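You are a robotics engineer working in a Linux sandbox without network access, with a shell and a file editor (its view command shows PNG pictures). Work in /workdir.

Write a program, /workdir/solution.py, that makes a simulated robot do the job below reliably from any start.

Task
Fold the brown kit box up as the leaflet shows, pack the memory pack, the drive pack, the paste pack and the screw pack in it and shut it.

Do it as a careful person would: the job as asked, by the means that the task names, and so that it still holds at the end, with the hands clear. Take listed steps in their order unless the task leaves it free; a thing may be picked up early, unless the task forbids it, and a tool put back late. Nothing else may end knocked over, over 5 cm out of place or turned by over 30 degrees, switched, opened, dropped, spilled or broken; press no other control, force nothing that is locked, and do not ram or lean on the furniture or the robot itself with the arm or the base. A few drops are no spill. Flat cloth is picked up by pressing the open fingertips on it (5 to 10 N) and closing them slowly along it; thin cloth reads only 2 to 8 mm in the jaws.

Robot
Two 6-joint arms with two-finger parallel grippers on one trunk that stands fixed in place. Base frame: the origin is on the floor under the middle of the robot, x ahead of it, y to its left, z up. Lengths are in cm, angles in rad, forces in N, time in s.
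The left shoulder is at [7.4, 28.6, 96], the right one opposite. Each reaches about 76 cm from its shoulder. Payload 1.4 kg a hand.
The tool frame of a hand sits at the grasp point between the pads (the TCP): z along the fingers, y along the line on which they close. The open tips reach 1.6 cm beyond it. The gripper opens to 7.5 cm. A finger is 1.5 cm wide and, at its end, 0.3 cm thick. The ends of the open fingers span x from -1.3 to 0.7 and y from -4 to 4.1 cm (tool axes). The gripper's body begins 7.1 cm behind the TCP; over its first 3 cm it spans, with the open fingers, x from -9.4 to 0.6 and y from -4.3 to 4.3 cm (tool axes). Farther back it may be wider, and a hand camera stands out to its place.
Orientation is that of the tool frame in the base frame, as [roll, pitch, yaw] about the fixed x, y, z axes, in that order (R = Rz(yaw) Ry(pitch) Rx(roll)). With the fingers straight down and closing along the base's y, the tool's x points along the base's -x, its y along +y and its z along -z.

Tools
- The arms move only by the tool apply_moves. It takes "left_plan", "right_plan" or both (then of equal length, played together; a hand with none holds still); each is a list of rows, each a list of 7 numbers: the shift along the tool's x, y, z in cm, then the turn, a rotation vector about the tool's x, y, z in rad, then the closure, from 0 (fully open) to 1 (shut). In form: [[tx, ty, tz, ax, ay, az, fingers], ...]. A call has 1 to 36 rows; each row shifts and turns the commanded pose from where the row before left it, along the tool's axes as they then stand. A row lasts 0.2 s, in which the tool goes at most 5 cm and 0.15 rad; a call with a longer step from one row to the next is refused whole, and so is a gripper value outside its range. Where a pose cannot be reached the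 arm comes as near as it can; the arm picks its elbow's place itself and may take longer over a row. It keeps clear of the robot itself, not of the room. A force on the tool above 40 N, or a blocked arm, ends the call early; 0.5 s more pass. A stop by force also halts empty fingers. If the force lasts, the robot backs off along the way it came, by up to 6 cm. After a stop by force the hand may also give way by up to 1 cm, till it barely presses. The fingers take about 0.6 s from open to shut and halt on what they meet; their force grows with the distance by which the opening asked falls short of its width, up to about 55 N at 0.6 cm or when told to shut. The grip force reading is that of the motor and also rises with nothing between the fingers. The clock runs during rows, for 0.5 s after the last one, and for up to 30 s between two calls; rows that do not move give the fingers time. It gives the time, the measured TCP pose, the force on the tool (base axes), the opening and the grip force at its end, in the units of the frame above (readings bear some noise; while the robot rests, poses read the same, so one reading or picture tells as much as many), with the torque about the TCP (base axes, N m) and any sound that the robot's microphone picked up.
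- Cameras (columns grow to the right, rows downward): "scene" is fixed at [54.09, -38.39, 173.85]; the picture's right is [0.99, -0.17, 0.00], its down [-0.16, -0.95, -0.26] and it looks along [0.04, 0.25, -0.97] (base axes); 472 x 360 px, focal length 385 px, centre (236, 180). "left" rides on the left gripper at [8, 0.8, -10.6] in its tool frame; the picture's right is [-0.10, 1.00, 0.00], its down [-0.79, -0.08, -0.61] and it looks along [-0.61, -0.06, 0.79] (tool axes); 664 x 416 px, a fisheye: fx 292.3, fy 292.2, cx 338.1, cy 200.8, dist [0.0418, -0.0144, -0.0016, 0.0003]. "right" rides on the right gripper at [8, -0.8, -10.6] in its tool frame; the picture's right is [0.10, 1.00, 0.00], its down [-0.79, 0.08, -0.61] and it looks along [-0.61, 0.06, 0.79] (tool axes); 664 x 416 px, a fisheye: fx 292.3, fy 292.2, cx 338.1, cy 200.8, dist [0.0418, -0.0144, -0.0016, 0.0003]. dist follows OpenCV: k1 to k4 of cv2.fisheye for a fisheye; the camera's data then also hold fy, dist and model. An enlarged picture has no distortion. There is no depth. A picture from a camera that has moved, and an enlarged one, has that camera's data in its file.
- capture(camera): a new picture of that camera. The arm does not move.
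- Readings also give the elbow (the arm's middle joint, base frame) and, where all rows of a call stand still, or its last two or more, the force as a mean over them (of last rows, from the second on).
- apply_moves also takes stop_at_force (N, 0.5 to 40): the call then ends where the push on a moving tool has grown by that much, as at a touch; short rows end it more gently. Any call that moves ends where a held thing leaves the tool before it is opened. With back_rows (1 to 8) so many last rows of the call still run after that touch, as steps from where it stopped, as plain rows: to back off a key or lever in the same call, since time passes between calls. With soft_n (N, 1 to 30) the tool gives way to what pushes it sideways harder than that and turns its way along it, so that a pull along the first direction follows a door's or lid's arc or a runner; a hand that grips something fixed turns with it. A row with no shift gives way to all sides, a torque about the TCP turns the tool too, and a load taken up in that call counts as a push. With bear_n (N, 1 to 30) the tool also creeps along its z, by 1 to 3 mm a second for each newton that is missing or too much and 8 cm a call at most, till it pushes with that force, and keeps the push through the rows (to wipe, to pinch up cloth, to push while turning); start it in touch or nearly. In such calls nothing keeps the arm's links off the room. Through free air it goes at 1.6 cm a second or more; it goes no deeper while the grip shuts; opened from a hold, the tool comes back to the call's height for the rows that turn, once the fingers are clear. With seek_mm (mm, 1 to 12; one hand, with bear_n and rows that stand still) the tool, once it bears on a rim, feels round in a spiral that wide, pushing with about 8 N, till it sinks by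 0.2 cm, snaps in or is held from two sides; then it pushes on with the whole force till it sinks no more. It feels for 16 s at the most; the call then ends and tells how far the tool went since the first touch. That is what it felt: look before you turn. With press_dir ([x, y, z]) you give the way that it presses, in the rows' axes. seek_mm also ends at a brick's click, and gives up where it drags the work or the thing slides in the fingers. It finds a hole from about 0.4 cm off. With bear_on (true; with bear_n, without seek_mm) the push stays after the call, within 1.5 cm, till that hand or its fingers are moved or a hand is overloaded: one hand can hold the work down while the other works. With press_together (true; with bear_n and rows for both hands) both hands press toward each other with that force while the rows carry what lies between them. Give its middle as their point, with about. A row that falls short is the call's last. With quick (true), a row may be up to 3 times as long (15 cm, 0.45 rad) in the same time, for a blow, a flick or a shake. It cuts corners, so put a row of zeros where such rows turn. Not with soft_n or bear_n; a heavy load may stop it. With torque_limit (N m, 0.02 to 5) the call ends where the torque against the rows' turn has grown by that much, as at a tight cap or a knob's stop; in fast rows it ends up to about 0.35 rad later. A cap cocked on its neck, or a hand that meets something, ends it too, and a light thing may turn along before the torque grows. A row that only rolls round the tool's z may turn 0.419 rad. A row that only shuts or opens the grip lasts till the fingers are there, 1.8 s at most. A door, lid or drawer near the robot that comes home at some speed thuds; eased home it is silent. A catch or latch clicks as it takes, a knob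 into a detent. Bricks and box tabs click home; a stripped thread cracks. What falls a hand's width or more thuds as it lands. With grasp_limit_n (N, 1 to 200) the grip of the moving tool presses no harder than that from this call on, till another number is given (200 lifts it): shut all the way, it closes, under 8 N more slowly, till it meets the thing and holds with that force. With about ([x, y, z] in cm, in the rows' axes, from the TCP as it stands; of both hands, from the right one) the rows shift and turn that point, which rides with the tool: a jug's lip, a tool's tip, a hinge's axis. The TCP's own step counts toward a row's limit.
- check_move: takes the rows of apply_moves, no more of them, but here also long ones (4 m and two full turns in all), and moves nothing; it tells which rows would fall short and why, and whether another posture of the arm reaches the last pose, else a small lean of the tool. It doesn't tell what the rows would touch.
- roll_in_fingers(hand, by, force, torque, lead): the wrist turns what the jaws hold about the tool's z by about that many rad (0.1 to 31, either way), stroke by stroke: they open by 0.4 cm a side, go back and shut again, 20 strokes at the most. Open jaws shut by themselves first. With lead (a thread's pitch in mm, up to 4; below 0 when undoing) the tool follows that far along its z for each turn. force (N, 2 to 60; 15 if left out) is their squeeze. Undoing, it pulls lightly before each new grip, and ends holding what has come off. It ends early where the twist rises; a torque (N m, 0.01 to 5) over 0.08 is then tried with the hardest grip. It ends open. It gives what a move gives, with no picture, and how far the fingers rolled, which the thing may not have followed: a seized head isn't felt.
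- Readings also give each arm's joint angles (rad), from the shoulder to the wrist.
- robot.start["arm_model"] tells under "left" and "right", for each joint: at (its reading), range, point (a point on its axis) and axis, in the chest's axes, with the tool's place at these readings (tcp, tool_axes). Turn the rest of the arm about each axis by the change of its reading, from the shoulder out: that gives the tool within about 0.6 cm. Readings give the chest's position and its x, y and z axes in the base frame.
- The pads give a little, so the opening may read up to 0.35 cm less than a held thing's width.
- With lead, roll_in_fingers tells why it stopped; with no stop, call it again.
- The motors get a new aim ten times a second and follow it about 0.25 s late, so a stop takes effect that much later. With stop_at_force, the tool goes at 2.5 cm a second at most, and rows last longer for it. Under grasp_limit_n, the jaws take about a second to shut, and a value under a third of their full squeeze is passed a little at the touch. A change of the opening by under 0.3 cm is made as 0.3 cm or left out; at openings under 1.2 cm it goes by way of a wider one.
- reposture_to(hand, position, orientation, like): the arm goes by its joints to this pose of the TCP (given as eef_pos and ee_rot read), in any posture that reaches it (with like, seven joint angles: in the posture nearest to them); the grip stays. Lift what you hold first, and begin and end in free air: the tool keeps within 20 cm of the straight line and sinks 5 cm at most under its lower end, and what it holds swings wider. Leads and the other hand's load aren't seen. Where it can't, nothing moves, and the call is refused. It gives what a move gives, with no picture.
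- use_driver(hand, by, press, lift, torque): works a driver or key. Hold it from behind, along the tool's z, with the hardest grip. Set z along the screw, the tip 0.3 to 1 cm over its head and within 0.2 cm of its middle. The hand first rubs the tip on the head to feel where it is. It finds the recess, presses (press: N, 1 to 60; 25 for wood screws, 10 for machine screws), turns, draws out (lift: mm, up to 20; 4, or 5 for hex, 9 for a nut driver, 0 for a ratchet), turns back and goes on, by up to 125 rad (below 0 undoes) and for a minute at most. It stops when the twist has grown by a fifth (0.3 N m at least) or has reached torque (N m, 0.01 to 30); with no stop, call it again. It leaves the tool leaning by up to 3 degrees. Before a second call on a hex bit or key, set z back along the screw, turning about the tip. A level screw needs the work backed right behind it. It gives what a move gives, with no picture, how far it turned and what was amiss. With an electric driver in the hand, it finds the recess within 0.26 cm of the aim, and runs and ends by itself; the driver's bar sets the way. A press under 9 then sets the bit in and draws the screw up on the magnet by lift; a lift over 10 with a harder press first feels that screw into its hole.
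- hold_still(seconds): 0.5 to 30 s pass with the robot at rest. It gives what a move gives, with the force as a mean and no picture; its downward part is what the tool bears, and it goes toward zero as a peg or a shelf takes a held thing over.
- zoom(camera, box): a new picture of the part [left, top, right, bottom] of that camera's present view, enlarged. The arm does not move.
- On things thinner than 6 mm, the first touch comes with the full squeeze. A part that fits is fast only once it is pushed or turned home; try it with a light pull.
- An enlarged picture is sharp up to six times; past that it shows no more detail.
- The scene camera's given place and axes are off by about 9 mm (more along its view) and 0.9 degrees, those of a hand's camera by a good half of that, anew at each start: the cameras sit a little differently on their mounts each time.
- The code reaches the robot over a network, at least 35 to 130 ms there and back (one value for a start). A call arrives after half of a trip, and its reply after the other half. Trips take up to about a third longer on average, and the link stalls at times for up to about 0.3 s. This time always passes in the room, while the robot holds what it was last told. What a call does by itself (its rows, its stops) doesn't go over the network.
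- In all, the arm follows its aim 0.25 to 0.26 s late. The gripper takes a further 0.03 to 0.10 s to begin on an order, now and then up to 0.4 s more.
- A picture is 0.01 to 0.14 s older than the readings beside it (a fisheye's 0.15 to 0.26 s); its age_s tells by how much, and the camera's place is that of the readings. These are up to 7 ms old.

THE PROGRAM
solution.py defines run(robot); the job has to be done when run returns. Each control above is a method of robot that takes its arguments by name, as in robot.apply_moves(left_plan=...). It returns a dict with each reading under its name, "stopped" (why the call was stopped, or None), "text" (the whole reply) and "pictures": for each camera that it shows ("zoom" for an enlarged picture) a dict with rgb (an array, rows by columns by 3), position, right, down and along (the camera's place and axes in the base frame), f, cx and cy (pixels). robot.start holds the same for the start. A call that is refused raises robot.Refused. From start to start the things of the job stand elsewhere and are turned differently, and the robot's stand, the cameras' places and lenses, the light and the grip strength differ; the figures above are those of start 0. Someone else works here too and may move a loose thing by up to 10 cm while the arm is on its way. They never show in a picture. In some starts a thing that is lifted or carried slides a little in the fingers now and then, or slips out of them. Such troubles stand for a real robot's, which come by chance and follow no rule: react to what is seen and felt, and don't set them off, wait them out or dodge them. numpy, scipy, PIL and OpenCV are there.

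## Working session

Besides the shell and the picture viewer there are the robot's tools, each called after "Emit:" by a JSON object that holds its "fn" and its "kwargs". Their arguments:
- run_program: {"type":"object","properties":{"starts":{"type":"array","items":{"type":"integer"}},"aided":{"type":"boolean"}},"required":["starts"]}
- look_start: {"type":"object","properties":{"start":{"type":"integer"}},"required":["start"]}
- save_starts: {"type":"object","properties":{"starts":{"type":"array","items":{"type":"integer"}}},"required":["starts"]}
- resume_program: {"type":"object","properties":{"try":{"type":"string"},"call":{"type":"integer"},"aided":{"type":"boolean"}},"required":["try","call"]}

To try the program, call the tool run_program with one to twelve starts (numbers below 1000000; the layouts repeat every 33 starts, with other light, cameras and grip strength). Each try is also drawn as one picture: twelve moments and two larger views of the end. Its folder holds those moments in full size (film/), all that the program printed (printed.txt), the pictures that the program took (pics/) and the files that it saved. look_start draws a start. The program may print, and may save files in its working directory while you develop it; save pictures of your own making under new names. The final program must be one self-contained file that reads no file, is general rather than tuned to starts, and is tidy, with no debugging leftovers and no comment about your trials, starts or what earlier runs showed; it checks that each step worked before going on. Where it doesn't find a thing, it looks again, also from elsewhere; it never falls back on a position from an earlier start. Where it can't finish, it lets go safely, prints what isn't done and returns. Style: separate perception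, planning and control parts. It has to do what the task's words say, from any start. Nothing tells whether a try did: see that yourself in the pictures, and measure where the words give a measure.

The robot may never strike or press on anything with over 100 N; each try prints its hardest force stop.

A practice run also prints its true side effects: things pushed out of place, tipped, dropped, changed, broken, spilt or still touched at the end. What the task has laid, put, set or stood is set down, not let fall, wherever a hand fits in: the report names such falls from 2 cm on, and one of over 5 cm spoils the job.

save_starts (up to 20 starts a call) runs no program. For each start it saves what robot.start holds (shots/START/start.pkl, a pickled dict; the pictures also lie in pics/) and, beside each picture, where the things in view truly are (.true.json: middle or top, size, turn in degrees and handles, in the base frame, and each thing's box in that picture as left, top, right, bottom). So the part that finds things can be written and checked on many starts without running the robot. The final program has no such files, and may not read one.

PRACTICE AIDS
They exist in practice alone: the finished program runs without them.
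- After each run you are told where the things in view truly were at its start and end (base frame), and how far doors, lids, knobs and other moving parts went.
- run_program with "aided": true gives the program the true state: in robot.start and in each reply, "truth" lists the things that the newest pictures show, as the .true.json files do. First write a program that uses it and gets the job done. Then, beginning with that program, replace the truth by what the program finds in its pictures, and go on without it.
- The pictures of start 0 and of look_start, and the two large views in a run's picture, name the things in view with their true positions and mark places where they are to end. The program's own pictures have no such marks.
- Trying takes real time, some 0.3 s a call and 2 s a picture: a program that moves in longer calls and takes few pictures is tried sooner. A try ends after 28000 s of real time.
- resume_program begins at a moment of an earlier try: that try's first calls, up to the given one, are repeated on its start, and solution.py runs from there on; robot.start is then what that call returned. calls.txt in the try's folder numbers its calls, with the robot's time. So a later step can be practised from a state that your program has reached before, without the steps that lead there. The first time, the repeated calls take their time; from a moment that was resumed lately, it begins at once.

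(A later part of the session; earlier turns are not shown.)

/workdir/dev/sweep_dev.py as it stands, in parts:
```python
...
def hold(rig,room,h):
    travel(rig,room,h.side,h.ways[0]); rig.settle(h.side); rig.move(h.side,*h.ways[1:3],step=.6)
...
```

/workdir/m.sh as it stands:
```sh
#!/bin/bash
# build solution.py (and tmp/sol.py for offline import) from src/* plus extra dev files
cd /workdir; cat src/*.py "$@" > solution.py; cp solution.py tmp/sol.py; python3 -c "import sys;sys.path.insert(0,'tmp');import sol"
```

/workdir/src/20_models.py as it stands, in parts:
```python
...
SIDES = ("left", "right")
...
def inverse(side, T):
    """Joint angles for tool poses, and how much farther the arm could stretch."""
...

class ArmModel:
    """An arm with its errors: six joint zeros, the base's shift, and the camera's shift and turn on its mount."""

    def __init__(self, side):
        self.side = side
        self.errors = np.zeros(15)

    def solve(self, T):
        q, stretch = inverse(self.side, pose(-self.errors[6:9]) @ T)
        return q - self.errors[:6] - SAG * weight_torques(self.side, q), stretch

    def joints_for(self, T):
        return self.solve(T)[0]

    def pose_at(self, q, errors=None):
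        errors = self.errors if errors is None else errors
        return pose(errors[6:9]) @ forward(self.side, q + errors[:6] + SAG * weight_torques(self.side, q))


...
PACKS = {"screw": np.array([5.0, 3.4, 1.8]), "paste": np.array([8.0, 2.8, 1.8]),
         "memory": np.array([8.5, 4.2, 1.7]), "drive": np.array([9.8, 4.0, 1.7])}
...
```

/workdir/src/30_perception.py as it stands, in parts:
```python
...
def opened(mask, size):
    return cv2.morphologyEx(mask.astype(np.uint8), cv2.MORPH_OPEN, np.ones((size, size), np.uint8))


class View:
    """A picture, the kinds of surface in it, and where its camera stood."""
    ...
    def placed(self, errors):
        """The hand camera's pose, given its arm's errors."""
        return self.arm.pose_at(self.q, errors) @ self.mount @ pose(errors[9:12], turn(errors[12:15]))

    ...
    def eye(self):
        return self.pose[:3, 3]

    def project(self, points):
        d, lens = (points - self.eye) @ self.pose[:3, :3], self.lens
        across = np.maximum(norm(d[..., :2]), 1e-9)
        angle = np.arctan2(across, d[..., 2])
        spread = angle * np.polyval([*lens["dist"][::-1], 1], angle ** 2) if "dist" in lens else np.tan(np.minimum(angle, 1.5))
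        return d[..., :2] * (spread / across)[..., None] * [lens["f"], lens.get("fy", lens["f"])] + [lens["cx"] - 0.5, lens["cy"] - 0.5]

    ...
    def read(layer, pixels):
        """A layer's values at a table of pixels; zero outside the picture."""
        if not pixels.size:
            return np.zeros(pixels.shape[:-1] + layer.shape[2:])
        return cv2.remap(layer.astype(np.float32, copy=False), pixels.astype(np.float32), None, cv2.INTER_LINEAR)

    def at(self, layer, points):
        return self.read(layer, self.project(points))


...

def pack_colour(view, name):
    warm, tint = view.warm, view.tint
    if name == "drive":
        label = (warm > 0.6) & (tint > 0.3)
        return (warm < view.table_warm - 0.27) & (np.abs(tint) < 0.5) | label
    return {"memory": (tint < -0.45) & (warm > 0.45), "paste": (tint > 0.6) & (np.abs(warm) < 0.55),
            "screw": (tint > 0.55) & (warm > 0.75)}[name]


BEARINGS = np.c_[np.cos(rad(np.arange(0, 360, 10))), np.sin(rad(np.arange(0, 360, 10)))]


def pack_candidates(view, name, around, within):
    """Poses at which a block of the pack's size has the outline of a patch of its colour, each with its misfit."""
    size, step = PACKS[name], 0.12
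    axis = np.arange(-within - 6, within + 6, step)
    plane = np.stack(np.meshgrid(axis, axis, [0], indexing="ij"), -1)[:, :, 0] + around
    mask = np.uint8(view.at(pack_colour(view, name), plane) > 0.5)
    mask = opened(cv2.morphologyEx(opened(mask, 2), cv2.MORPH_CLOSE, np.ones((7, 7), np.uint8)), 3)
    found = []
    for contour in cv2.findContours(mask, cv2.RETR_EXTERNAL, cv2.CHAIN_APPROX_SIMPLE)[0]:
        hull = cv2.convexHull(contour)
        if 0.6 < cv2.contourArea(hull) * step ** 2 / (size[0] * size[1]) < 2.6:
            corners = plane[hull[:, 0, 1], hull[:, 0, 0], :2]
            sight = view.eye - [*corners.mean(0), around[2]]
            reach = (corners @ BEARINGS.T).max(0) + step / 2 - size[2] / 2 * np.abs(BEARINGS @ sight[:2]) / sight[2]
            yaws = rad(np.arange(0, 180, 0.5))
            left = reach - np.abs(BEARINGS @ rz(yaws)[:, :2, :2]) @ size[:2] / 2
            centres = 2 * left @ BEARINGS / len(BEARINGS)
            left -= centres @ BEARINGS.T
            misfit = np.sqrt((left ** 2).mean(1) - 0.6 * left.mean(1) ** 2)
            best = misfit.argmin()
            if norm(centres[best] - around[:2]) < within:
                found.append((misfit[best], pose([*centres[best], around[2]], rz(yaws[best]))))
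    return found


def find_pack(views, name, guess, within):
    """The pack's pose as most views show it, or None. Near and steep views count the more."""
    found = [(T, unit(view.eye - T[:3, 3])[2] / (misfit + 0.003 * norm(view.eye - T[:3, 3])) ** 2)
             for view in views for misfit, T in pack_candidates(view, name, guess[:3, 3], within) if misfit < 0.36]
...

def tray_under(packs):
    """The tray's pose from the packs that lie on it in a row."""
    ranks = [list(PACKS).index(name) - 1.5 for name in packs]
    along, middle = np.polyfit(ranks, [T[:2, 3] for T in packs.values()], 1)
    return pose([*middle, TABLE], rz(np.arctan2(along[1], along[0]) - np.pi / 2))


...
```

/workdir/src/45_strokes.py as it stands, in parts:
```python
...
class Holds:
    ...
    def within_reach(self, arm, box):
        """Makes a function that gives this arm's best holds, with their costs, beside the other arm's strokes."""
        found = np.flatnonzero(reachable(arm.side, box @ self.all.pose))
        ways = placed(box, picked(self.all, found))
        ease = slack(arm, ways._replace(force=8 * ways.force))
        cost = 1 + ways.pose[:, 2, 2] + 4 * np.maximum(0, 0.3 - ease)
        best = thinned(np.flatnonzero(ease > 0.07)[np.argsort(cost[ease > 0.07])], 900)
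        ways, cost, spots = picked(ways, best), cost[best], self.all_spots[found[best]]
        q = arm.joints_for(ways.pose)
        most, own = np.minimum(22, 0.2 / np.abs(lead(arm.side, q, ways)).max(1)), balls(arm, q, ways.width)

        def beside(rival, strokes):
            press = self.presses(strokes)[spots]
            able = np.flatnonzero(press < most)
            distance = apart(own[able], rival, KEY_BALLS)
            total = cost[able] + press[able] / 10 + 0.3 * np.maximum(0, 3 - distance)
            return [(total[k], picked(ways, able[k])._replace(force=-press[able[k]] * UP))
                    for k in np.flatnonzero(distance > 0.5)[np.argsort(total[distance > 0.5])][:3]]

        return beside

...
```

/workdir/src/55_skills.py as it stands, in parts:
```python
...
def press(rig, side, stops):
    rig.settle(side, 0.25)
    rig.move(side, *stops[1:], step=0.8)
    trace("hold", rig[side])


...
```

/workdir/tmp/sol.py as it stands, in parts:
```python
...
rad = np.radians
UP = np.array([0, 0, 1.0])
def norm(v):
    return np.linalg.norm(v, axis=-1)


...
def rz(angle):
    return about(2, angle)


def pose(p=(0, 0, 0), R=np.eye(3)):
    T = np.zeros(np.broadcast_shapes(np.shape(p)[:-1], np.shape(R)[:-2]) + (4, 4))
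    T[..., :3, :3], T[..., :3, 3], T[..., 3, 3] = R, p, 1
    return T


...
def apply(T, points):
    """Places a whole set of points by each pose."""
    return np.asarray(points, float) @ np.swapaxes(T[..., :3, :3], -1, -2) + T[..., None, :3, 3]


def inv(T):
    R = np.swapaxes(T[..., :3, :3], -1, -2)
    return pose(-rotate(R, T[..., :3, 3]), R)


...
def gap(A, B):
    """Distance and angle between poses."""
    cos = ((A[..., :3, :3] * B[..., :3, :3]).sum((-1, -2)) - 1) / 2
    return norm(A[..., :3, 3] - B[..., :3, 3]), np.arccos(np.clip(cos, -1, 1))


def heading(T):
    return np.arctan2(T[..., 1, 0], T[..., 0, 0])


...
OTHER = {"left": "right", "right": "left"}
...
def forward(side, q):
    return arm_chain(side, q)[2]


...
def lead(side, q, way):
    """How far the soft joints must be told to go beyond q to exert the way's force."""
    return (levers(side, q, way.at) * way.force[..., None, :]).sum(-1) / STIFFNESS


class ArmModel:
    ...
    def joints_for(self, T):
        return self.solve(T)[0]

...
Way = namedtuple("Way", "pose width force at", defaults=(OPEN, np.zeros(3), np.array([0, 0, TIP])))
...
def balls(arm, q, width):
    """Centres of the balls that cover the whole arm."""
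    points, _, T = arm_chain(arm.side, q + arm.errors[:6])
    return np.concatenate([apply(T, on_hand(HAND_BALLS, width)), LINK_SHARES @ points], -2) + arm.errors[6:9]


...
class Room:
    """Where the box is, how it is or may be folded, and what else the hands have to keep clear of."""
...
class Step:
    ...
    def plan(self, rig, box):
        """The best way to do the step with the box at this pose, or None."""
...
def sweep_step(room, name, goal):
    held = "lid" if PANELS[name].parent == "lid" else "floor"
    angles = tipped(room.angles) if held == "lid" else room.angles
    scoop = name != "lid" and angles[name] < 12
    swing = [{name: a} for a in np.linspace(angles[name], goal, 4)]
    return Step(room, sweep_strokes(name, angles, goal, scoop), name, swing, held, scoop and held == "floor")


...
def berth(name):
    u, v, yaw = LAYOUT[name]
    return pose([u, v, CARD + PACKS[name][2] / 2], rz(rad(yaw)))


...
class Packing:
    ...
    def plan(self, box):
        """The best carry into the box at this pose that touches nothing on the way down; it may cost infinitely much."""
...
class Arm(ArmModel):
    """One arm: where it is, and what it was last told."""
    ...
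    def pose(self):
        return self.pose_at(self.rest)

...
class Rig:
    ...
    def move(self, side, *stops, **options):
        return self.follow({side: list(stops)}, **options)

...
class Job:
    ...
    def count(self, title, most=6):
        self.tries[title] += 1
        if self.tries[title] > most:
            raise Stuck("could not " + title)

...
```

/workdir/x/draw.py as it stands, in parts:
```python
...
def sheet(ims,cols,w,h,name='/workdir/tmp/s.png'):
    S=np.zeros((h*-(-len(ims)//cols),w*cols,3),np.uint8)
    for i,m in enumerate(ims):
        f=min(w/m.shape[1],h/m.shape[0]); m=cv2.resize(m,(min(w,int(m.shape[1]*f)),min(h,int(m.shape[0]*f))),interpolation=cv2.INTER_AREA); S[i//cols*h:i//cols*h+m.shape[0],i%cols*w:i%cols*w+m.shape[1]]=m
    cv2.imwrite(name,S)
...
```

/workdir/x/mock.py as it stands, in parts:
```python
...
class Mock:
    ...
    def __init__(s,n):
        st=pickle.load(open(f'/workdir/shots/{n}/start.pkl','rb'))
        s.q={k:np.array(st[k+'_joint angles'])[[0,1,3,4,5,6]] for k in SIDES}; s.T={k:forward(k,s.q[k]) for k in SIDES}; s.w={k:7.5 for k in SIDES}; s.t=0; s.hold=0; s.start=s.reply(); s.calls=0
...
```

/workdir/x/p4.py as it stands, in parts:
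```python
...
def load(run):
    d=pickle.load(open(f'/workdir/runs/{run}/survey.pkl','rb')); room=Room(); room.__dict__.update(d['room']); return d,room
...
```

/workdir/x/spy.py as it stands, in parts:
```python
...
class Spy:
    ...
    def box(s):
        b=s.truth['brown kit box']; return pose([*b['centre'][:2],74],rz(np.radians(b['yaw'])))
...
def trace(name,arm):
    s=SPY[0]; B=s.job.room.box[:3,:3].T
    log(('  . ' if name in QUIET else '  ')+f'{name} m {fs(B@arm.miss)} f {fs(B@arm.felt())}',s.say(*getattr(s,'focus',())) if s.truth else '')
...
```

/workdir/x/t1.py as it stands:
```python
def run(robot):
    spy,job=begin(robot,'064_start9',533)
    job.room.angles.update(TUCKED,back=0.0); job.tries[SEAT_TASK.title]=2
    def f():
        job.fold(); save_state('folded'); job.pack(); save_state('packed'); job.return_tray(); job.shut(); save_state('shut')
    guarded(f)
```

View /workdir/tmp/s.png

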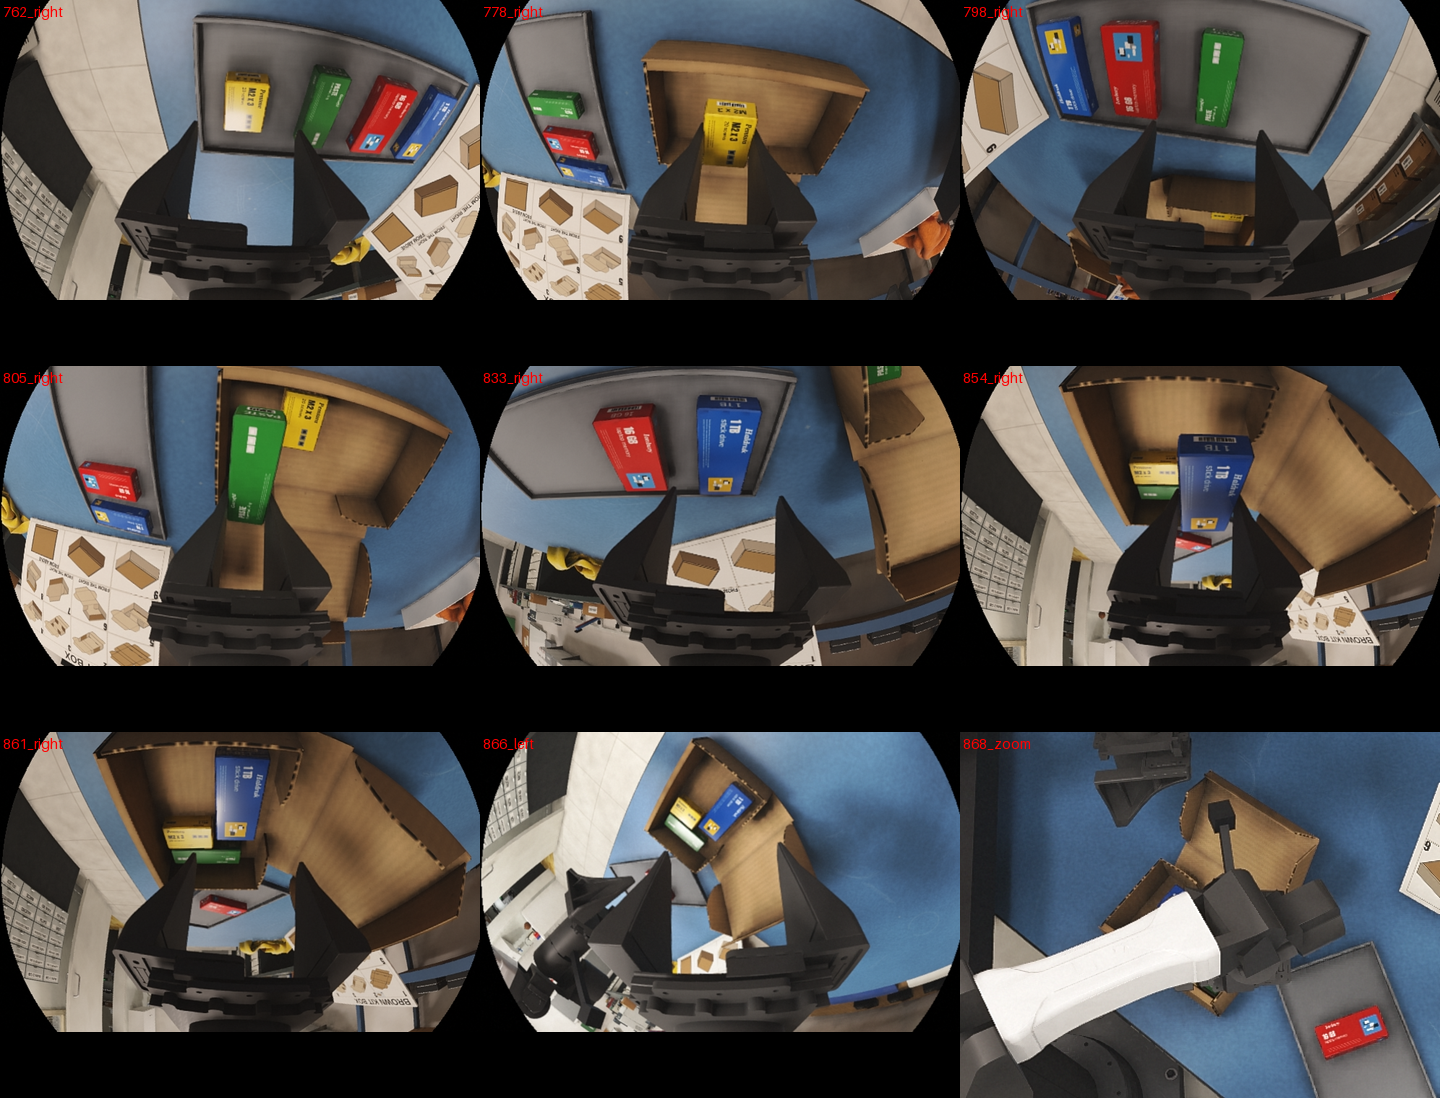

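```bash
cd /workdir/runs/065_start9; sed -n '/TASK fold flap/,/^move 40/p' log.txt | cut -c1-150 | grep -v REFUSED; cat ../../x/tr.py; cat pics/833_right.json | head -c 900
```

```text
TASK fold flap to 112 left cost 3.0 z -0.0,-0.6,-0.8 hold 0.0,16.0,-16.1 t=1048 real=111
  . check585 74/173 d 0.2,0.1,0.1
  . under m 0.0,0.3,0.1 f 0.2,-1.2,-1.2 [32.6,8.4,-14] 
  !! 1069.6 ['stopped in row 12 (right hand): the arm was blocked (hand on something outside); the commanded pose is now the measured one']
  . hold m 0.0,0.0,0.0 f -0.6,-0.6,0.7 [32.7,8.5,-14 TILT13] flap=15
  . ~ m 0.1,-0.2,0.3 f -0.2,-3.1,0.9 [32.6,8.2,-14 TILT13] flap=17
  . ~ m -0.0,-0.2,-0.2 f -1.0,-2.6,1.5 [32.7,7.9,-14 TILT12] flap=21
  . ~ m 0.0,0.0,-0.2 f -1.2,-3.6,1.3 [32.7,7.9,-14 TILT12] flap=29
  . ~ m -0.1,-0.4,0.1 f -1.2,-4.3,2.2 [32.8,7.5,-13 TILT12] flap=46
  . ~ m -0.4,-0.6,-0.2 f 0.0,-0.5,3.1 [33.1,6.7,-11 TILT12] flap=48
  . ~ m -0.2,0.0,-0.3 f 0.5,-1.7,1.2 [33.1,6.7,-12 TILT11] flap=48
  . ~ m 0.3,0.2,-0.2 f -1.0,-2.3,2.3 [32.6,6.3,-14 TILT11] flap=48
  . ~ m 0.1,0.3,-0.3 f -0.8,-2.7,0.7 [32.7,5.7,-13 TILT12] flap=48
  . over m 0.1,0.2,-0.3 f -0.8,-2.3,1.1 [32.7,5.6,-13 TILT12] flap=48
  . away m 0.0,-0.2,-0.1 f -0.5,0.8,0.9 [32.8,5.8,-12 TILT12] flap=25
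  . through m 0.1,-0.1,-0.1 f -0.5,0.6,0.7 [32.8,5.6,-12] flap=25
  !! 1099.8 ['left hand out of reach, approached as far as the arm can: row 20 (row 20: the arm would meet the other arm; short by 0.8 cm and 
  !! 1101.3 ['left hand out of reach, approached as far as the arm can: row 1 (row 1: the arm would meet the other arm; short by 0.3 cm and 0.
  !! 1102.1 ['left hand out of reach, approached as far as the arm can: row 1 (row 1: the arm would meet the other arm; short by 0.4 cm and 0.
 look618 0.45 d -0.1,-0.2,0.5 [32.8,5.6,-12] front=90 top=81 inner=98 lid=18 flap=25 sideL=89 earL=90 heelL=88 wingL=93 sideR=91 earR=90 heelR=85 wing
  ASSIST ['flap']
# state 618 call 618
TASK fold flap to 112 left cost 2.1 z -0.0,-0.6,-0.8 hold -0.0,16.0,-12.4 t=1113 real=192
  . check622 48/101 d 0.0,0.1,-0.0
  . hold m -0.2,-0.5,-0.6 f 0.1,-0.1,-11.6 [32.8,6.1,-12 TILT16] flap=25
  . near m -0.2,0.2,0.2 f 1.0,-1.5,-1.6 [32.8,6.1,-12 TILT16] flap=9
  . ~ m -0.2,0.9,0.8 f 3.3,-10.6,-5.9 [32.8,6.1,-12 TILT16] flap=19
  . ~ m -0.2,1.1,0.6 f 3.6,-12.4,-7.1 [32.8,6.1,-12 TILT16] flap=27
  . ~ m -0.2,1.0,0.9 f 4.0,-12.9,-7.7 [32.8,6.1,-12 TILT16] flap=46
  . ~ m -0.3,-1.9,1.6 f 1.3,-3.7,-2.3 [32.8,6.1,-12 TILT16] flap=104
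  . ~ m -0.2,-1.6,1.1 f 0.8,-1.8,-5.8 [32.8,6.1,-12 TILT16] flap=112
  . ~ m -0.2,-1.3,0.6 f 0.0,0.2,-6.3 [32.8,6.1,-12 TILT16] flap=121
  . ~ m -0.1,0.1,-0.6 f 0.0,1.0,-1.6 [32.8,6.1,-12 TILT16] flap=126
  . over m -0.1,0.1,-0.6 f 0.0,1.0,-1.6 [32.8,6.1,-12 TILT16] flap=126
  . away m -0.1,-0.1,-0.1 f 0.0,0.2,0.1 [32.8,6.1,-12 TILT16] flap=73
  . through m -0.1,-0.1,-0.1 f 0.0,0.2,0.1 [32.7,5.8,-12] flap=73
  !! 1158.3 ['stopped in row 25 (left hand): the arm was blocked (arm near the other arm); the commanded pose is now the measured one']
  !! 1160.7 ['left hand out of reach, approached as far as the arm can: row 1 (row 1: the arm would meet the other arm; short by 0.3 cm and 0.
  !! 1162.2 ['left hand out of reach, approached as far as the arm can: row 1 (row 1: the arm would meet the other arm; short by 0.5 cm and 0.
 look653 0.47 d -0.1,-0.1,-0.4 [32.7,5.8,-12] front=90 top=81 inner=98 lid=18 flap=73 sideL=89 earL=90 heelL=88 wingL=93 sideR=91 earR=90 heelR=85 win
# state 653 call 653
move 40.0,4.0,-42.0 via 40.0,4.0,-42.0 pinch {'r': [9.0, -3.0]}
from draw import *
import sol
def load_look(f):
    V,G,found,t=pickle.load(open(f,'rb')); views=[]
    for lens,side,P,piv in V:
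        v=View({**lens,'rgb':cv2.imdecode(lens['rgb'],1)}); v.pose=P; v.piv=piv; views.append(v)
    return views,[Sighting(*g) for g in G],Sighting(*found),t and Sighting(*t)
sol.pivot=lambda v:v.piv if getattr(v,'piv',None) is not None else v.eye
if __name__=='__main__':
    import cProfile,pstats
    def f():
        for p in sorted(glob.glob('/workdir/runs/064*/look_*.pkl'))[::4]:
            t0=time.time(); views,G,found,t=load_look(p); t1=time.time(); s,r=track(views,G); print(p[-8:-4],'%.1f %.1f'%(t1-t0,time.time()-t1),end=' | ')
    cProfile.run('f()','/tmp/pr'); pstats.Stats('/tmp/pr').sort_stats('cumtime').print_stats(12)
{"position": [47.23, -8.51, 86.74], "right": [-0.3781, 0.9243, 0.0522], "down": [0.4085, 0.116, 0.9053], "along": [0.8308, 0.3637, -0.4214], "f": 292.3, "cx": 338.1, "cy": 200.8, "fy": 292.2, "dist": [0.0418, -0.0144, -0.0016, 0.0003], "model": "fisheye", "age_s": 0.215}
```

```bash
cd /workdir; ls runs/065_start9/state* | tr '\n' ' '; cat x/f1.py | head -12; cat x/draw.py | head -20; cat > x/st.py <<'E'
from draw import *
import sol
def load_state(f):
    n,A,truth,gauge,room,scene,tries,h=pickle.load(open(f,'rb'))
    class R(dict): pass
    rig=R()
    for k,d in A.items(): rig[k]=Arm(k); rig[k].__dict__.update(d,goal=Way(*d['goal']))
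    r=Room(); r.__dict__.update(room)
    return rig,r,truth
E
cd x; cat > g4.py <<'E'
from st import *
for f,name,goal in (('580','flap',112),('618','flap',112),('533','wingR',166)):
    rig,room,_=load_state(f'/workdir/runs/065_start9/state_{f}.pkl')
    p=sweep_step(room,name,goal).plan(rig,room.box); arm=rig[OTHER[p.side]]; h=p.hold[-1]; q=arm.joints_for(h.pose); l=lead(arm.side,q,h)
    print(f,h.force,l.round(3),gap(forward(arm.side,q),forward(arm.side,q+l)), [round(float(gap(a.pose,b.pose)[0]),1) for a,b in zip(p.hold,p.hold[1:])])
E
OPENBLAS_NUM_THREADS=1 timeout 100 python3 g4.py; grep -h "blocked" ../runs/0[3-6]*/printed.txt ../runs/0[3-6]*/log.txt 2>/dev/null | cut -c1-130 | sort | uniq -c | sort -rn | head -12
```

```text
runs/065_start9/state_533.pkl runs/065_start9/state_566.pkl runs/065_start9/state_618.pkl runs/065_start9/state_653.pkl runs/065_start9/state_692.pkl runs/065_start9/state_702.pkl runs/065_start9/state_728.pkl runs/065_start9/state_747.pkl runs/065_start9/state_773.pkl runs/065_start9/state_folded.pkl from draw import *
from multiprocessing import Pool
class R: start=pickle.load(open('/workdir/shots/9/start.pkl','rb'))
ROOMS=pickle.load(open('/workdir/tmp/rooms.pkl','rb'))
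WALLED=dict(FLAT,front=90,top=80,inner=98,earL=90,earR=90,sideL=90,sideR=90,heelL=90,heelR=90,lid=15)
def get_room(n):
    room=Room(); room.__dict__.update({k:v for k,v in ROOMS[n].items()}); room.maybe=[]; room.packed={}; room.packs=dict(room.packs); room.angles=dict(FLAT); room.take_stock(); return room
def one(n):
    rig=Rig(R); room=get_room(n); room.angles=dict(WALLED,wingL=94,wingR=94,flap=64,back=30); out=f'{n:2} '
    room.box=pose([39,6,74],rz(rad(-42))); out+=f'foot {room.footing(room.box):4.1f} '; t=time.time()
    for name in LAYOUT:
        p=Packing(rig,room,name); c=p.direct(room.box)
import sys,pickle,json,glob,time; sys.path.insert(0,'/workdir/tmp')
from sol import *
np.set_printoptions(precision=2,suppress=True,linewidth=170)
def overlay(view,s,crop=True,scale=2):
    im=cv2.resize(view.lens['rgb'][...,::-1],None,fx=scale,fy=scale,interpolation=cv2.INTER_CUBIC).copy()
    e=visible_edges(view,panel_poses(s)); r,k=edge_response(view,e,2)
    for p,rim,q,kk in zip(e.pixel,e.rim,r.max(1),k[:,2]):
        c=(160,160,160) if not kk else (0,0,255) if q<.4 else (0,255,0) if rim else (255,255,0)
        cv2.circle(im,tuple(int(v) for v in (p+.5)*scale),1,c,-1)
    if crop and len(e.pixel):
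        a=np.maximum((e.pixel.min(0)-20)*scale,0).astype(int); b=((e.pixel.max(0)+20)*scale).astype(int); c=im[a[1]:b[1],a[0]:b[0]]
        if c.size: im=c
    return im
def sheet(ims,cols,w,h,name='/workdir/tmp/s.png'):
    S=np.zeros((h*-(-len(ims)//cols),w*cols,3),np.uint8)
    for i,m in enumerate(ims):
        f=min(w/m.shape[1],h/m.shape[0]); m=cv2.resize(m,(min(w,int(m.shape[1]*f)),min(h,int(m.shape[0]*f))),interpolation=cv2.INTER_AREA); S[i//cols*h:i//cols*h+m.shape[0],i%cols*w:i%cols*w+m.shape[1]]=m
    cv2.imwrite(name,S)
def true_box(n):
    for f in glob.glob(f'/workdir/shots/{n}/pics/*.true.json'):
      1   !! 701.6 ['stopped in row 11 (right hand): the arm was blocked (hand on something outside); the commanded pose is now the measur
      1   !! 672.3 ['stopped in row 11 (right hand): the arm was blocked (hand on something outside); the commanded pose is now the measur
      1   !! 39.3 ['stopped in row 1 (left hand): the arm was blocked (hand on something outside); the commanded pose is now the measured 
      1   !! 33.2 ['stopped in row 1 (right hand): the arm was blocked (hand on something outside); the commanded pose is now the measured
      1   !! 119.9 ['stopped in row 2 (left hand): the arm was blocked (hand on something outside); the commanded pose is now the measured
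      1   !! 1158.3 ['stopped in row 25 (left hand): the arm was blocked (arm near the other arm); the commanded pose is now the measured 
      1   !! 1069.6 ['stopped in row 12 (right hand): the arm was blocked (hand on something outside); the commanded pose is now the measuTraceback (most recent call last):
  File "/workdir/x/g4.py", line 3, in <module>
    rig,room,_=load_state(f'/workdir/runs/065_start9/state_{f}.pkl')
               ~~~~~~~~~~^^^^^^^^^^^^^^^^^^^^^^^^^^^^^^^^^^^^^^^^^^^
  File "/workdir/x/st.py", line 4, in load_state
    n,A,truth,gauge,room,scene,tries,h=pickle.load(open(f,'rb'))
                                                   ~~~~^^^^^^^^
FileNotFoundError: [Errno 2] No such file or directory: '/workdir/runs/065_start9/state_580.pkl'
```

```bash
cd /workdir/x; cat > g4.py <<'E'
from st import *
for f,lk,name,goal in (('566','0580','flap',112),('618',None,'flap',112),('533',None,'wingR',166)):
    rig,room,_=load_state(f'/workdir/runs/065_start9/state_{f}.pkl')
    if lk: room.box,room.angles=pickle.load(open(f'/workdir/runs/065_start9/look_{lk}.pkl','rb'))[2]
    p=sweep_step(room,name,goal).plan(rig,room.box); arm=rig[OTHER[p.side]]; h=p.hold[-1]; q=arm.joints_for(h.pose); l=lead(arm.side,q,h)
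    print(f,h.force,l.round(3),gap(forward(arm.side,q),forward(arm.side,q+l)), [round(float(gap(a.pose,b.pose)[0]),1) for a,b in zip(p.hold,p.hold[1:])])
E
OPENBLAS_NUM_THREADS=1 timeout 100 python3 g4.py; grep -B3 -A1 "hand on something" ../runs/0[3-6]*/log.txt ../runs/0[3-6]*/printed.txt | cut -c9-190 | head -30
```

```text
566 [ -0.    -0.   -16.07] [ 0.    0.12  0.07  0.19 -0.04 -0.04] (np.float64(14.446346740996889), np.float64(0.4051899369771463)) [2.5, 1.7, 0.0]
618 [ -0.    -0.   -12.42] [ 0.    0.09  0.06  0.17  0.03 -0.03] (np.float64(11.33801081464705), np.float64(0.31633277667140247)) [2.5, 1.7, 0.0]
533 [-0.   -0.   -9.92] [ 0.    0.06  0.03  0.02  0.06 -0.01] (np.float64(4.30787692610051), np.float64(0.11407796851723487)) [2.5, 2.9, 0.0]
065_start9/log.txt-TASK fold flap to 112 left cost 3.0 z -0.0,-0.6,-0.8 hold 0.0,16.0,-16.1 t=1048 real=111
065_start9/log.txt-  . check585 74/173 d 0.2,0.1,0.1
065_start9/log.txt-  . under m 0.0,0.3,0.1 f 0.2,-1.2,-1.2 [32.6,8.4,-14] 
065_start9/log.txt:  !! 1069.6 ['stopped in row 12 (right hand): the arm was blocked (hand on something outside); the commanded pose is now the measured one']
065_start9/log.txt-  . hold m 0.0,0.0,0.0 f -0.6,-0.6,0.7 [32.7,8.5,-14 TILT13] flap=15

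030_start9/printed.txt-9 l: x4.38 y0.1 z0.68 f(-9,-0,0) lean-6 r: x4.24 y-0.4 z0.11 f(-9,-1,1) lean-6 74.6 0.0 0.0
030_start9/printed.txt-10 l: x4.36 y0.1 z0.69 f(-10,-0,0) lean-6 r: x4.15 y-0.3 z0.12 f(-10,-1,1) lean-6 74.6 0.0 0.0
030_start9/printed.txt-11 l: x4.28 y0.1 z0.73 f(-11,-0,-0) lean-6 r: x4.04 y-0.3 z0.21 f(-11,-0,1) lean-6 74.6 0.0 0.0
030_start9/printed.txt:  !! 39.3 ['stopped in row 1 (left hand): the arm was blocked (hand on something outside); the commanded pose is now the measured one']
030_start9/printed.txt-12 l: x1.74 y-0.0 z0.92 f(0,-1,3) lean-4 r: x0.98 y0.2 z0.76 f(-0,0,-1) lean-5 74.2 0.0 0.0

031_start9/printed.txt-sideL r1 t-8 F6 P15 d0.8 w5.6 x0.00: (5.42,7.9) (5.42,8.0) 0:2(5.42,7) 5:7(5.40,7) 10:12(5.38,5) 15:0(3.66,0) -> 0
031_start9/printed.txt-sideR r-1 t8 F8 P15 d0.8 w5.5 x-0.81: (5.08,6.5) (5.08,7.1) 0:0(5.06,6) 5:0(3.38,0) 10:0(1.32,0) -> 0
031_start9/printed.txt-wingL l1 t-24 F4 P15 d0.8 w4.7 x0.61: (4.4,3.0) (4.4,2.6) 0:0(3.44,3) 5:0(1.52,0) 10:0(1.48,0) -> 0
031_start9/printed.txt:  !! 119.9 ['stopped in row 2 (left hand): the arm was blocked (hand on something outside); the commanded pose is now the measured one']
031_start9/printed.txt-wingR l1 t16 F6 P15 d1.5 w5.4 x-0.06: (4.82,3.9) (4.82,3.6) 0:4(4.82,3) 5:10(4.58,9) 10:15(4.56,7) 15:21(4.52,6) 20:26(4.28,6) 25:32(4.24,4) 30:11(1.36,0) -> 1

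032_start9/printed.txt-12 give (np.float64(9.352848430388832), np.float64(0.26417688831386027)) miss [-0.64  0.04 -0.43] felt [  0.35  -0.51 -11.29] [-1.0, 0.4, 13.6]
032_start9/printed.txt-14 give (np.float64(10.84142984819706), np.float64(0.30727913626444664)) miss [-0.72  0.01 -0.46] felt [  0.53  -0.38 -13.49] [-3.1, -1.1, 15.1]
032_start9/printed.txt-16 give (np.float64(12.213514700171512), np.float64(0.34925116596497824)) miss [-0.77 -0.05 -0.63] felt [  0.3   -0.62 -14.9 ] [-2.9, 0.6, 17.4]
032_start9/printed.txt:  !! 33.2 ['stopped in row 1 (right hand): the arm was blocked (hand on something outside); the commanded pose is now the measured one']
032_start9/printed.txt-18 give (np.float64(0.09963625302538759), np.float64(0.004621298910616009)) miss [0. 0. 0.] felt [-1.52 -1.14  2.62] [0.6, 1.2, 0.3]

053_start9/printed.txt-# wingR call 292
053_start9/printed.txt-flap left cost 3.5 z [ 0.71 -0.41 -0.57] ('hold', array([ 3.5, 16. ]), np.float64(-19.0))
053_start9/printed.txt-   under   miss [-0.04 -0.14 -0.22] felt [-0.2  0.2  0.4] w7.5 [26.9,12.4,-47] lid=18
053_start9/printed.txt:  !! 672.3 ['stopped in row 11 (right hand): the arm was blocked (hand on something outside); the commanded pose is now the measured one']
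053_start9/printed.txt-   over    miss [-2.55  1.13 -0.81] felt [ 3.  -4.2 -7.3] w7.5 [34.6,-0.1,-5 TILT5] lid=13
```

```bash
cd /workdir; python3 - <<'E'
p='src/45_strokes.py'; s=open(p).read()
s=s.replace('''        most, own = np.minimum(22, 0.2 / np.abs(lead(arm.side, q, ways)).max(1)), balls(arm, q, ways.width)
''','''        most, own = np.minimum(22, 1 / strain(arm.side, q, ways)), balls(arm, q, ways.width)
''')
open(p,'w').write(s)
p='src/20_models.py'; s=open(p).read()
s=s.replace('''class ArmModel:''','''def strain(side, q, way):
    """That lead as a share of what the robot bears before it takes the arm for blocked."""
    beyond = lead(side, q, way)
    far, angle = gap(forward(side, q), forward(side, q + beyond))
    return np.max([far / 11.3, angle / 0.32, np.abs(beyond).max(-1) / 0.2], 0)


class ArmModel:''')
open(p,'w').write(s)
p='src/55_skills.py'; s=open(p).read()
s=s.replace('''    rig.move(side, *stops[1:], step=0.8)
    trace("hold"''','''    if not rig.move(side, *stops[1:], step=0.8):
        rig.move(side, stops[-1]._replace(force=0.7 * stops[-1].force), step=0.8)
    trace("hold"''')
open(p,'w').write(s)

p='src/30_perception.py'; s=open(p).read()
old=s[s.index('def pack_colour'):s.index('def tray_under')]
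new='''def pack_colour(view, name):
    """How much each pixel has the pack's colour, from 0 to 1."""
    def above(layer, least, span=0.4):
        return np.clip((layer - least) / span, 0, 1)

    warm, tint = view.warm, view.tint
    if name == "drive":
        return (0.35 * above(-warm, 0.05, 0.3) + 0.65 * above(-warm, 0.08 - view.table_warm, 0.3)) * above(-tint, -0.7, 0.3)
    if name == "memory":
        return above(-tint, 0.1) * above(warm, 0.1)
    return above(tint, 0.3) * (above(warm, 0.35) if name == "screw" else above(-warm, -0.75))


def block_outline(size):
    """Points round the top of a block, and the level way out from each."""
    points, outs = [], []
    for axis, sign in itertools.product((0, 1), (1, -1)):
        along = np.linspace(-1, 1, int(size[1 - axis] / 0.8) + 2) * (size[1 - axis] / 2 - 0.4)
        points.append(np.eye(3)[axis] * sign * size[axis] / 2 + np.outer(along, np.eye(3)[1 - axis]) + size[2] / 2 * UP)
        outs.append(np.tile(np.eye(3)[axis] * sign, (len(along), 1)))
    return np.vstack(points), np.vstack(outs)


def outline_match(view, colour, size, poses, band):
    """How well the colour ends, within this band, where the outline of a block at each pose would show."""
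    points, outs = block_outline(size)
    points, outs = apply(poses, points), outs @ np.swapaxes(poses[:, :3, :3], 1, 2)
    points = points - (((view.eye - points) * outs).sum(-1) > 0)[..., None] * size[2] * poses[:, None, :3, 2]
    return sum(view.at(colour, points - off * outs) - view.at(colour, points + off * outs)
               for off in (0.3 * band, band)).mean(1) / 2


def colour_patches(view, colour, size, around, within):
    """Middles of the patches of the colour that might be the pack or a part of it."""
    axis = np.arange(-within - 5, within + 5, 0.25)
    plane = np.stack(np.meshgrid(axis, axis, [0], indexing="ij"), -1)[:, :, 0] + around
    _, _, stats, middles = cv2.connectedComponentsWithStats(opened(view.at(colour, plane) > 0.55, 3))
    share = stats[:, cv2.CC_STAT_AREA] / 16 / (size[0] * size[1])
    return [plane[0, 0] + [*middle[::-1] / 4, 0] for middle in middles[(share > 0.3) & (share < 3)]]


def find_pack(views, name, guess, within):
    """The pack's pose near the guess, or None. Near and steep views count the more; a far place must match the better."""
    size, colours = PACKS[name], [pack_colour(view, name) for view in views]

    def search(T, shifts, turns, band):
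        steps = np.array(list(itertools.product(shifts, shifts, rad(turns))))
        poses = T @ pose(steps * [1, 1, 0], rz(steps[:, 2]))
        matches = np.array([outline_match(view, colour, size, poses, band) for view, colour in zip(views, colours)])
        sights = np.array([view.eye - T[:3, 3] for view in views])
        weights = matches.max(1).clip(0.01) ** 2 * sights[:, 2] / norm(sights) ** 2
        best = (weights @ matches).argmax()
        return matches[:, best].max(), poses[best]

    middles, found = [guess[:3, 3]], []
    for view, colour in zip(views, colours):
        for middle in colour_patches(view, colour, size, guess[:3, 3], within):
            if norm(middle - guess[:3, 3]) < within + 2 and norm(middle - middles).min() > 1.2:
                middles.append(middle)
    for middle in middles:
        T = search(pose(middle, guess[:3, :3]), np.linspace(-1.8, 1.8, 7), np.arange(-90, 90, 10), 0.9)[1]
        T = search(T, np.linspace(-0.6, 0.6, 7), np.arange(-9, 10, 3), 0.5)[1]
        match, T = search(T, np.linspace(-0.21, 0.21, 7), np.arange(-3, 4), 0.3)
        far = gap(T, guess)[0]
        if far < within:
            found.append((match - min(0.25, 0.06 * far), T))
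    match, T = max(found, key=lambda option: option[0], default=(0, None))
    return T if match > 0.3 else None


'''
s=s.replace(old,new); open(p,'w').write(s)
E
./m.sh x/spy.py x/t1.py; cd x; cat > p5.py <<'E'
from st import *
from PIL import Image
RUN='/workdir/runs/065_start9/'
rig,room,truth=load_state(RUN+'state_773.pkl'); st=pickle.load(open('/workdir/shots/9/start.pkl','rb'))
def pic(name):
    j=json.load(open(RUN+f'pics/{name}.json')); j['rgb']=np.array(Image.open(RUN+f'pics/{name}.png').convert('RGB')); side=name.split('_')[1]
    v=View(j)
    if side in SIDES:
        v0=View(st['pictures'][side]); q0=np.array(st[side+'_joint angles'])[[0,1,3,4,5,6]]; v.mount=inv(forward(side,q0))@v0.pose; v.arm=rig[side]; v.q=inverse(side,v.pose@inv(v.mount))[0]; v.pose=v.placed(v.arm.errors)
    return v
def draw_block(im,v,T,size,c):
    P=apply(T,np.array(list(itertools.product((-.5,.5),repeat=3)))*size)
    for i,j in itertools.combinations(range(8),2):
        if bin(i^j).count('1')==1: cv2.polylines(im,[np.int32((v.project(np.linspace(P[i],P[j],6))+.5)*2)],False,c,1)
if __name__=='__main__':
  r0=load_state(RUN+'state_692.pkl')[1]; ims=[]
  for name,pack,guess in (('762_right','screw',r0.packs['screw']),('833_right','drive',room.packs['drive']),('861_right','drive',room.box@berth('drive')),('866_left','drive',room.box@berth('drive')),('866_left','paste',room.box@berth('paste')),('787_right','screw',room.box@berth('screw')),('814_right','paste',room.box@berth('paste')),('861_right','screw',room.box@berth('screw')),('861_right','memory',room.box@berth('memory'))):
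    v=pic(name); t=time.time(); T=find_pack([v],pack,guess,2.5); c=pack_colour(v,pack)
    print(name,pack,T is not None and (np.r_[(inv(guess)@T)[:2,3],np.degrees(heading(inv(guess)@T))],outline_match(v,c,PACKS[pack],T[None],.3)),'%.2f'%(time.time()-t))
    im=cv2.resize(v.lens['rgb'][...,::-1],None,fx=2,fy=2).copy(); m=cv2.resize(np.uint8(np.dstack([c]*3)*255),None,fx=2,fy=2)
    if T is not None: draw_block(im,v,T,PACKS[pack],(255,0,255)); draw_block(m,v,T,PACKS[pack],(255,0,255))
    u,w=np.int32(v.project(guess[:3,3])*2); sl=np.s_[max(0,w-170):w+170,max(0,u-130):u+130]; ims.append(np.hstack([im[sl],m[sl]]))
  sheet(ims,3,420,275)
E
OPENBLAS_NUM_THREADS=1 timeout 100 python3 p5.py
```

```text
762_right screw (array([ 0.28, -0.15,  0.  ]), array([0.38], dtype=float32)) 0.04
833_right drive (array([-0.07,  0.2 ,  1.  ]), array([0.57], dtype=float32)) 0.03
861_right drive (array([ 0.47, -0.33, -0.  ]), array([0.44], dtype=float32)) 0.03
866_left drive (array([ 0.4, -0.6, -1. ]), array([0.53], dtype=float32)) 0.03
866_left paste False 0.02
787_right screw (array([0.06, 0.13, 1.  ]), array([0.65], dtype=float32)) 0.02
814_right paste (array([-0.67, -0.  ,  0.  ]), array([0.8], dtype=float32)) 0.02
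861_right screw (array([ 0.07, -0.28, -1.  ]), array([0.37], dtype=float32)) 0.02
861_right memory False 0.02
```

View /workdir/tmp/s.png

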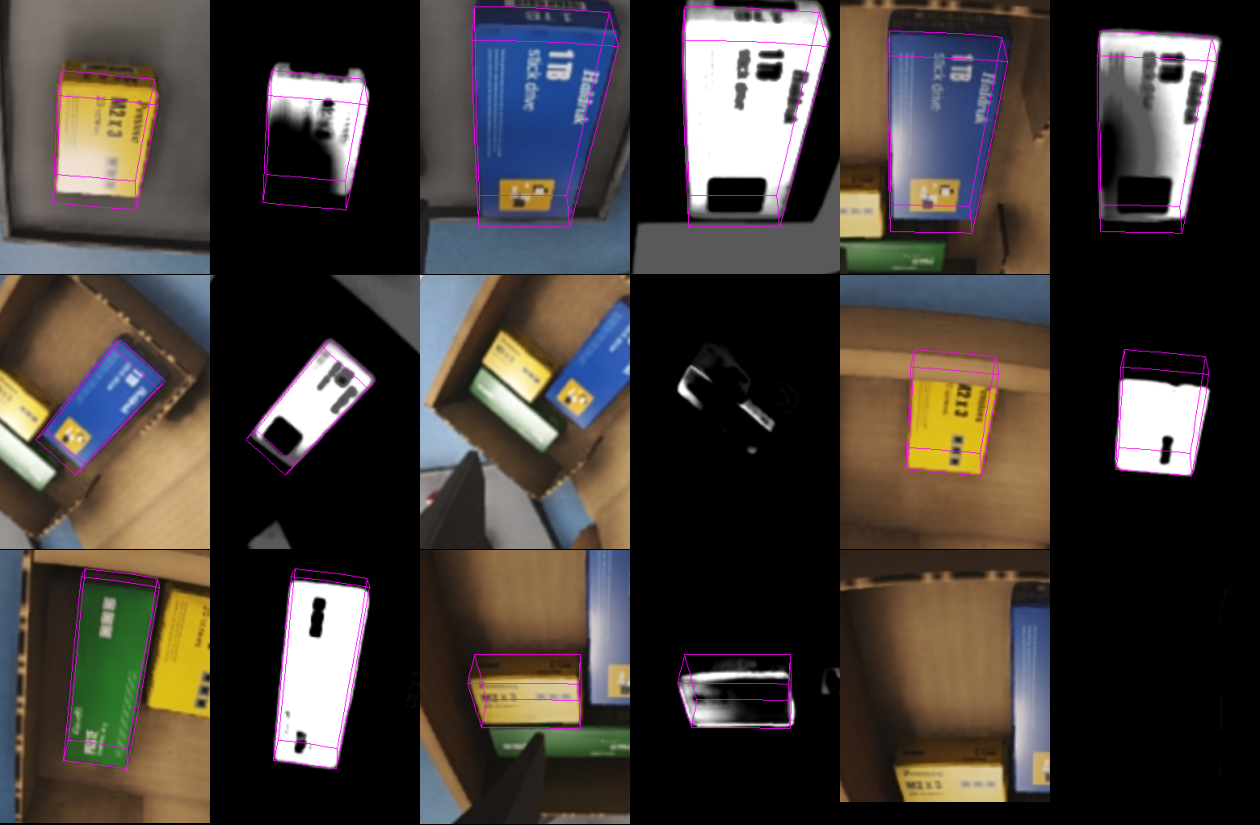

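```bash
cd /workdir; python3 - <<'E'
p='src/30_perception.py'; s=open(p).read()
old=s[s.index('def outline_match'):s.index('def colour_patches')]
new='''def outline_match(view, colour, size, poses, band):
    """How well the colour ends, within this band, at the outline of a block at each pose; its sides may look dark."""
    top, outs = block_outline(size)
    top, outs = apply(poses, top), outs @ np.swapaxes(poses[:, :3, :3], 1, 2)
    foot = top - (((view.eye - top) * outs).sum(-1) > 0)[..., None] * size[2] * poses[:, None, :3, 2]
    return np.maximum(*(sum(view.at(colour, edge - off * outs) - view.at(colour, edge + off * outs) for off in (0.3 * band, band))
                        for edge in (top, foot))).mean(1) / 2


'''
s=s.replace(old,new)
s=s.replace('''        T = search(T, np.linspace(-0.6, 0.6, 7), np.arange(-9, 10, 3), 0.5)[1]
        match, T = search(T, np.linspace(-0.21, 0.21, 7), np.arange(-3, 4), 0.3)
''','''        match, T = search(T, np.linspace(-0.6, 0.6, 7), np.arange(-9, 10, 3), 0.5)
        T = search(T, np.linspace(-0.21, 0.21, 7), np.arange(-3, 4), 0.3)[1]
''')
s=s.replace("min(0.25, 0.06 * far)","min(0.2, 0.06 * far)")
open(p,'w').write(s)
E
./m.sh x/spy.py x/t1.py; cd x; OPENBLAS_NUM_THREADS=1 timeout 100 python3 p5.py; cat > p6.py <<'E'
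from draw import *
import sol,os
src=open('/workdir/tmp/sol.py').read(); f=src[src.index('def find_pack'):src.index('def tray_under')].replace('    match, T = max(found','    return sorted(found,key=lambda o:-o[0])\n    match, T = max(found'); exec(f.replace('find_pack','cands'),sol.__dict__)
for n in sorted(int(d) for d in os.listdir('/workdir/shots')):
    st=pickle.load(open(f'/workdir/shots/{n}/start.pkl','rb')); v=View(st['pictures']['scene'])
    tr={t['name']:t for f in glob.glob(f'/workdir/shots/{n}/pics/*.true.json') for t in (lambda j:j if isinstance(j,list) else j['things'])(json.load(open(f)))}
    out=''
    for name in PACKS:
        c=sol.cands([v],name,pose([50,-10,75.3]),45); t=tr.get(name+' pack')
        good=[m for m,T in c if t and norm(T[:2,3]-t['centre'][:2])<4.5]; bad=[m for m,T in c if not(t and norm(T[:2,3]-t['centre'][:2])<4.5)]
        out+=f" {name[0]}{max(good,default=0):.2f}/{max(bad,default=0):.2f}"
    print(n,out,end=' |' if n%2==0 else '\n')
E
OPENBLAS_NUM_THREADS=1 timeout 300 python3 p6.py
```

```text
762_right screw (array([-0.63, -0.18, -0.  ]), array([0.5], dtype=float32)) 0.07
833_right drive (array([-0.99,  0.2 ,  1.  ]), array([0.63], dtype=float32)) 0.05
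861_right drive (array([-0.47, -0.33, -0.  ]), array([0.56], dtype=float32)) 0.05
866_left drive (array([-0.33, -0.6 , -1.  ]), array([0.61], dtype=float32)) 0.06
866_left paste False 0.04
787_right screw (array([0.34, 0.13, 0.  ]), array([0.65], dtype=float32)) 0.03
814_right paste (array([-0.6, -0. ,  0. ]), array([0.93], dtype=float32)) 0.04
861_right screw False 0.03
861_right memory False 0.05
0  s0.58/-0.16 p0.59/-0.16 m0.54/-0.16 d0.38/0.00 |1  s0.00/0.24 p-0.16/0.00 m0.27/-0.20 d0.03/-0.16
2  s0.00/-0.16 p-0.16/0.00 m0.13/-0.05 d0.08/-0.11 |3  s0.64/0.00 p0.67/-0.10 m0.58/-0.16 d0.35/-0.01
4  s0.61/-0.16 p0.66/-0.14 m0.49/-0.16 d0.40/-0.08 |5  s0.60/-0.16 p0.63/-0.16 m0.60/-0.16 d0.33/-0.11
6  s0.00/-0.16 p0.15/-0.16 m0.33/0.00 d0.01/-0.09 |7  s0.57/-0.16 p0.58/-0.16 m0.51/-0.16 d0.28/-0.08
8  s0.60/-0.16 p0.60/-0.16 m0.56/-0.16 d0.26/-0.04 |9  s0.64/0.00 p0.65/-0.07 m0.55/-0.16 d0.39/-0.14
10  s0.61/0.00 p0.64/-0.09 m0.45/-0.16 d0.38/-0.08 |11  s0.67/0.03 p0.68/-0.14 m0.56/0.11 d0.39/0.00
12  s0.65/-0.16 p0.65/-0.18 m0.57/0.07 d0.45/-0.01 |13  s0.57/0.00 p0.56/-0.11 m0.47/-0.16 d0.25/-0.18
14  s0.61/0.00 p0.65/-0.11 m0.62/-0.16 d0.36/-0.08 |15  s0.57/-0.16 p0.56/-0.16 m0.52/0.01 d0.32/-0.08
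16  s0.55/-0.16 p0.60/-0.16 m0.51/-0.16 d0.17/-0.08 |17  s0.21/-0.16 p0.23/-0.04 m0.12/0.00 d0.00/-0.19
18  s0.59/-0.16 p0.60/-0.17 m0.49/-0.16 d0.27/-0.06 |19  s0.62/-0.16 p0.63/0.00 m0.48/-0.02 d0.28/-0.19
20  s0.60/0.00 p0.70/0.00 m0.57/-0.15 d0.23/-0.13 |21  s0.66/-0.05 p0.65/-0.11 m0.54/-0.16 d0.35/0.01
22  s0.59/-0.08 p0.62/-0.13 m0.41/-0.03 d0.40/0.00 |23  s0.66/-0.16 p0.63/-0.16 m0.53/0.00 d0.20/-0.05
24  s0.65/-0.16 p0.69/-0.04 m0.69/-0.16 d0.25/0.01 |25  s0.65/-0.16 p0.61/-0.06 m0.54/-0.16 d0.28/-0.10
26  s0.63/0.00 p0.65/0.00 m0.56/-0.16 d0.44/-0.08 |27  s0.63/0.00 p0.63/0.00 m0.56/-0.16 d0.37/-0.12
28  s0.52/-0.16 p0.56/-0.16 m0.44/-0.16 d0.35/0.06 |29  s0.56/-0.16 p0.57/-0.08 m0.53/-0.16 d0.48/-0.04
30  s0.69/0.29 p0.68/-0.18 m0.57/-0.00 d0.43/-0.02 |31  s0.41/0.00 p0.33/-0.13 m0.24/-0.16 d0.34/-0.14
32  s0.64/-0.03 p0.65/-0.14 m0.51/0.03 d0.37/0.00 |
```

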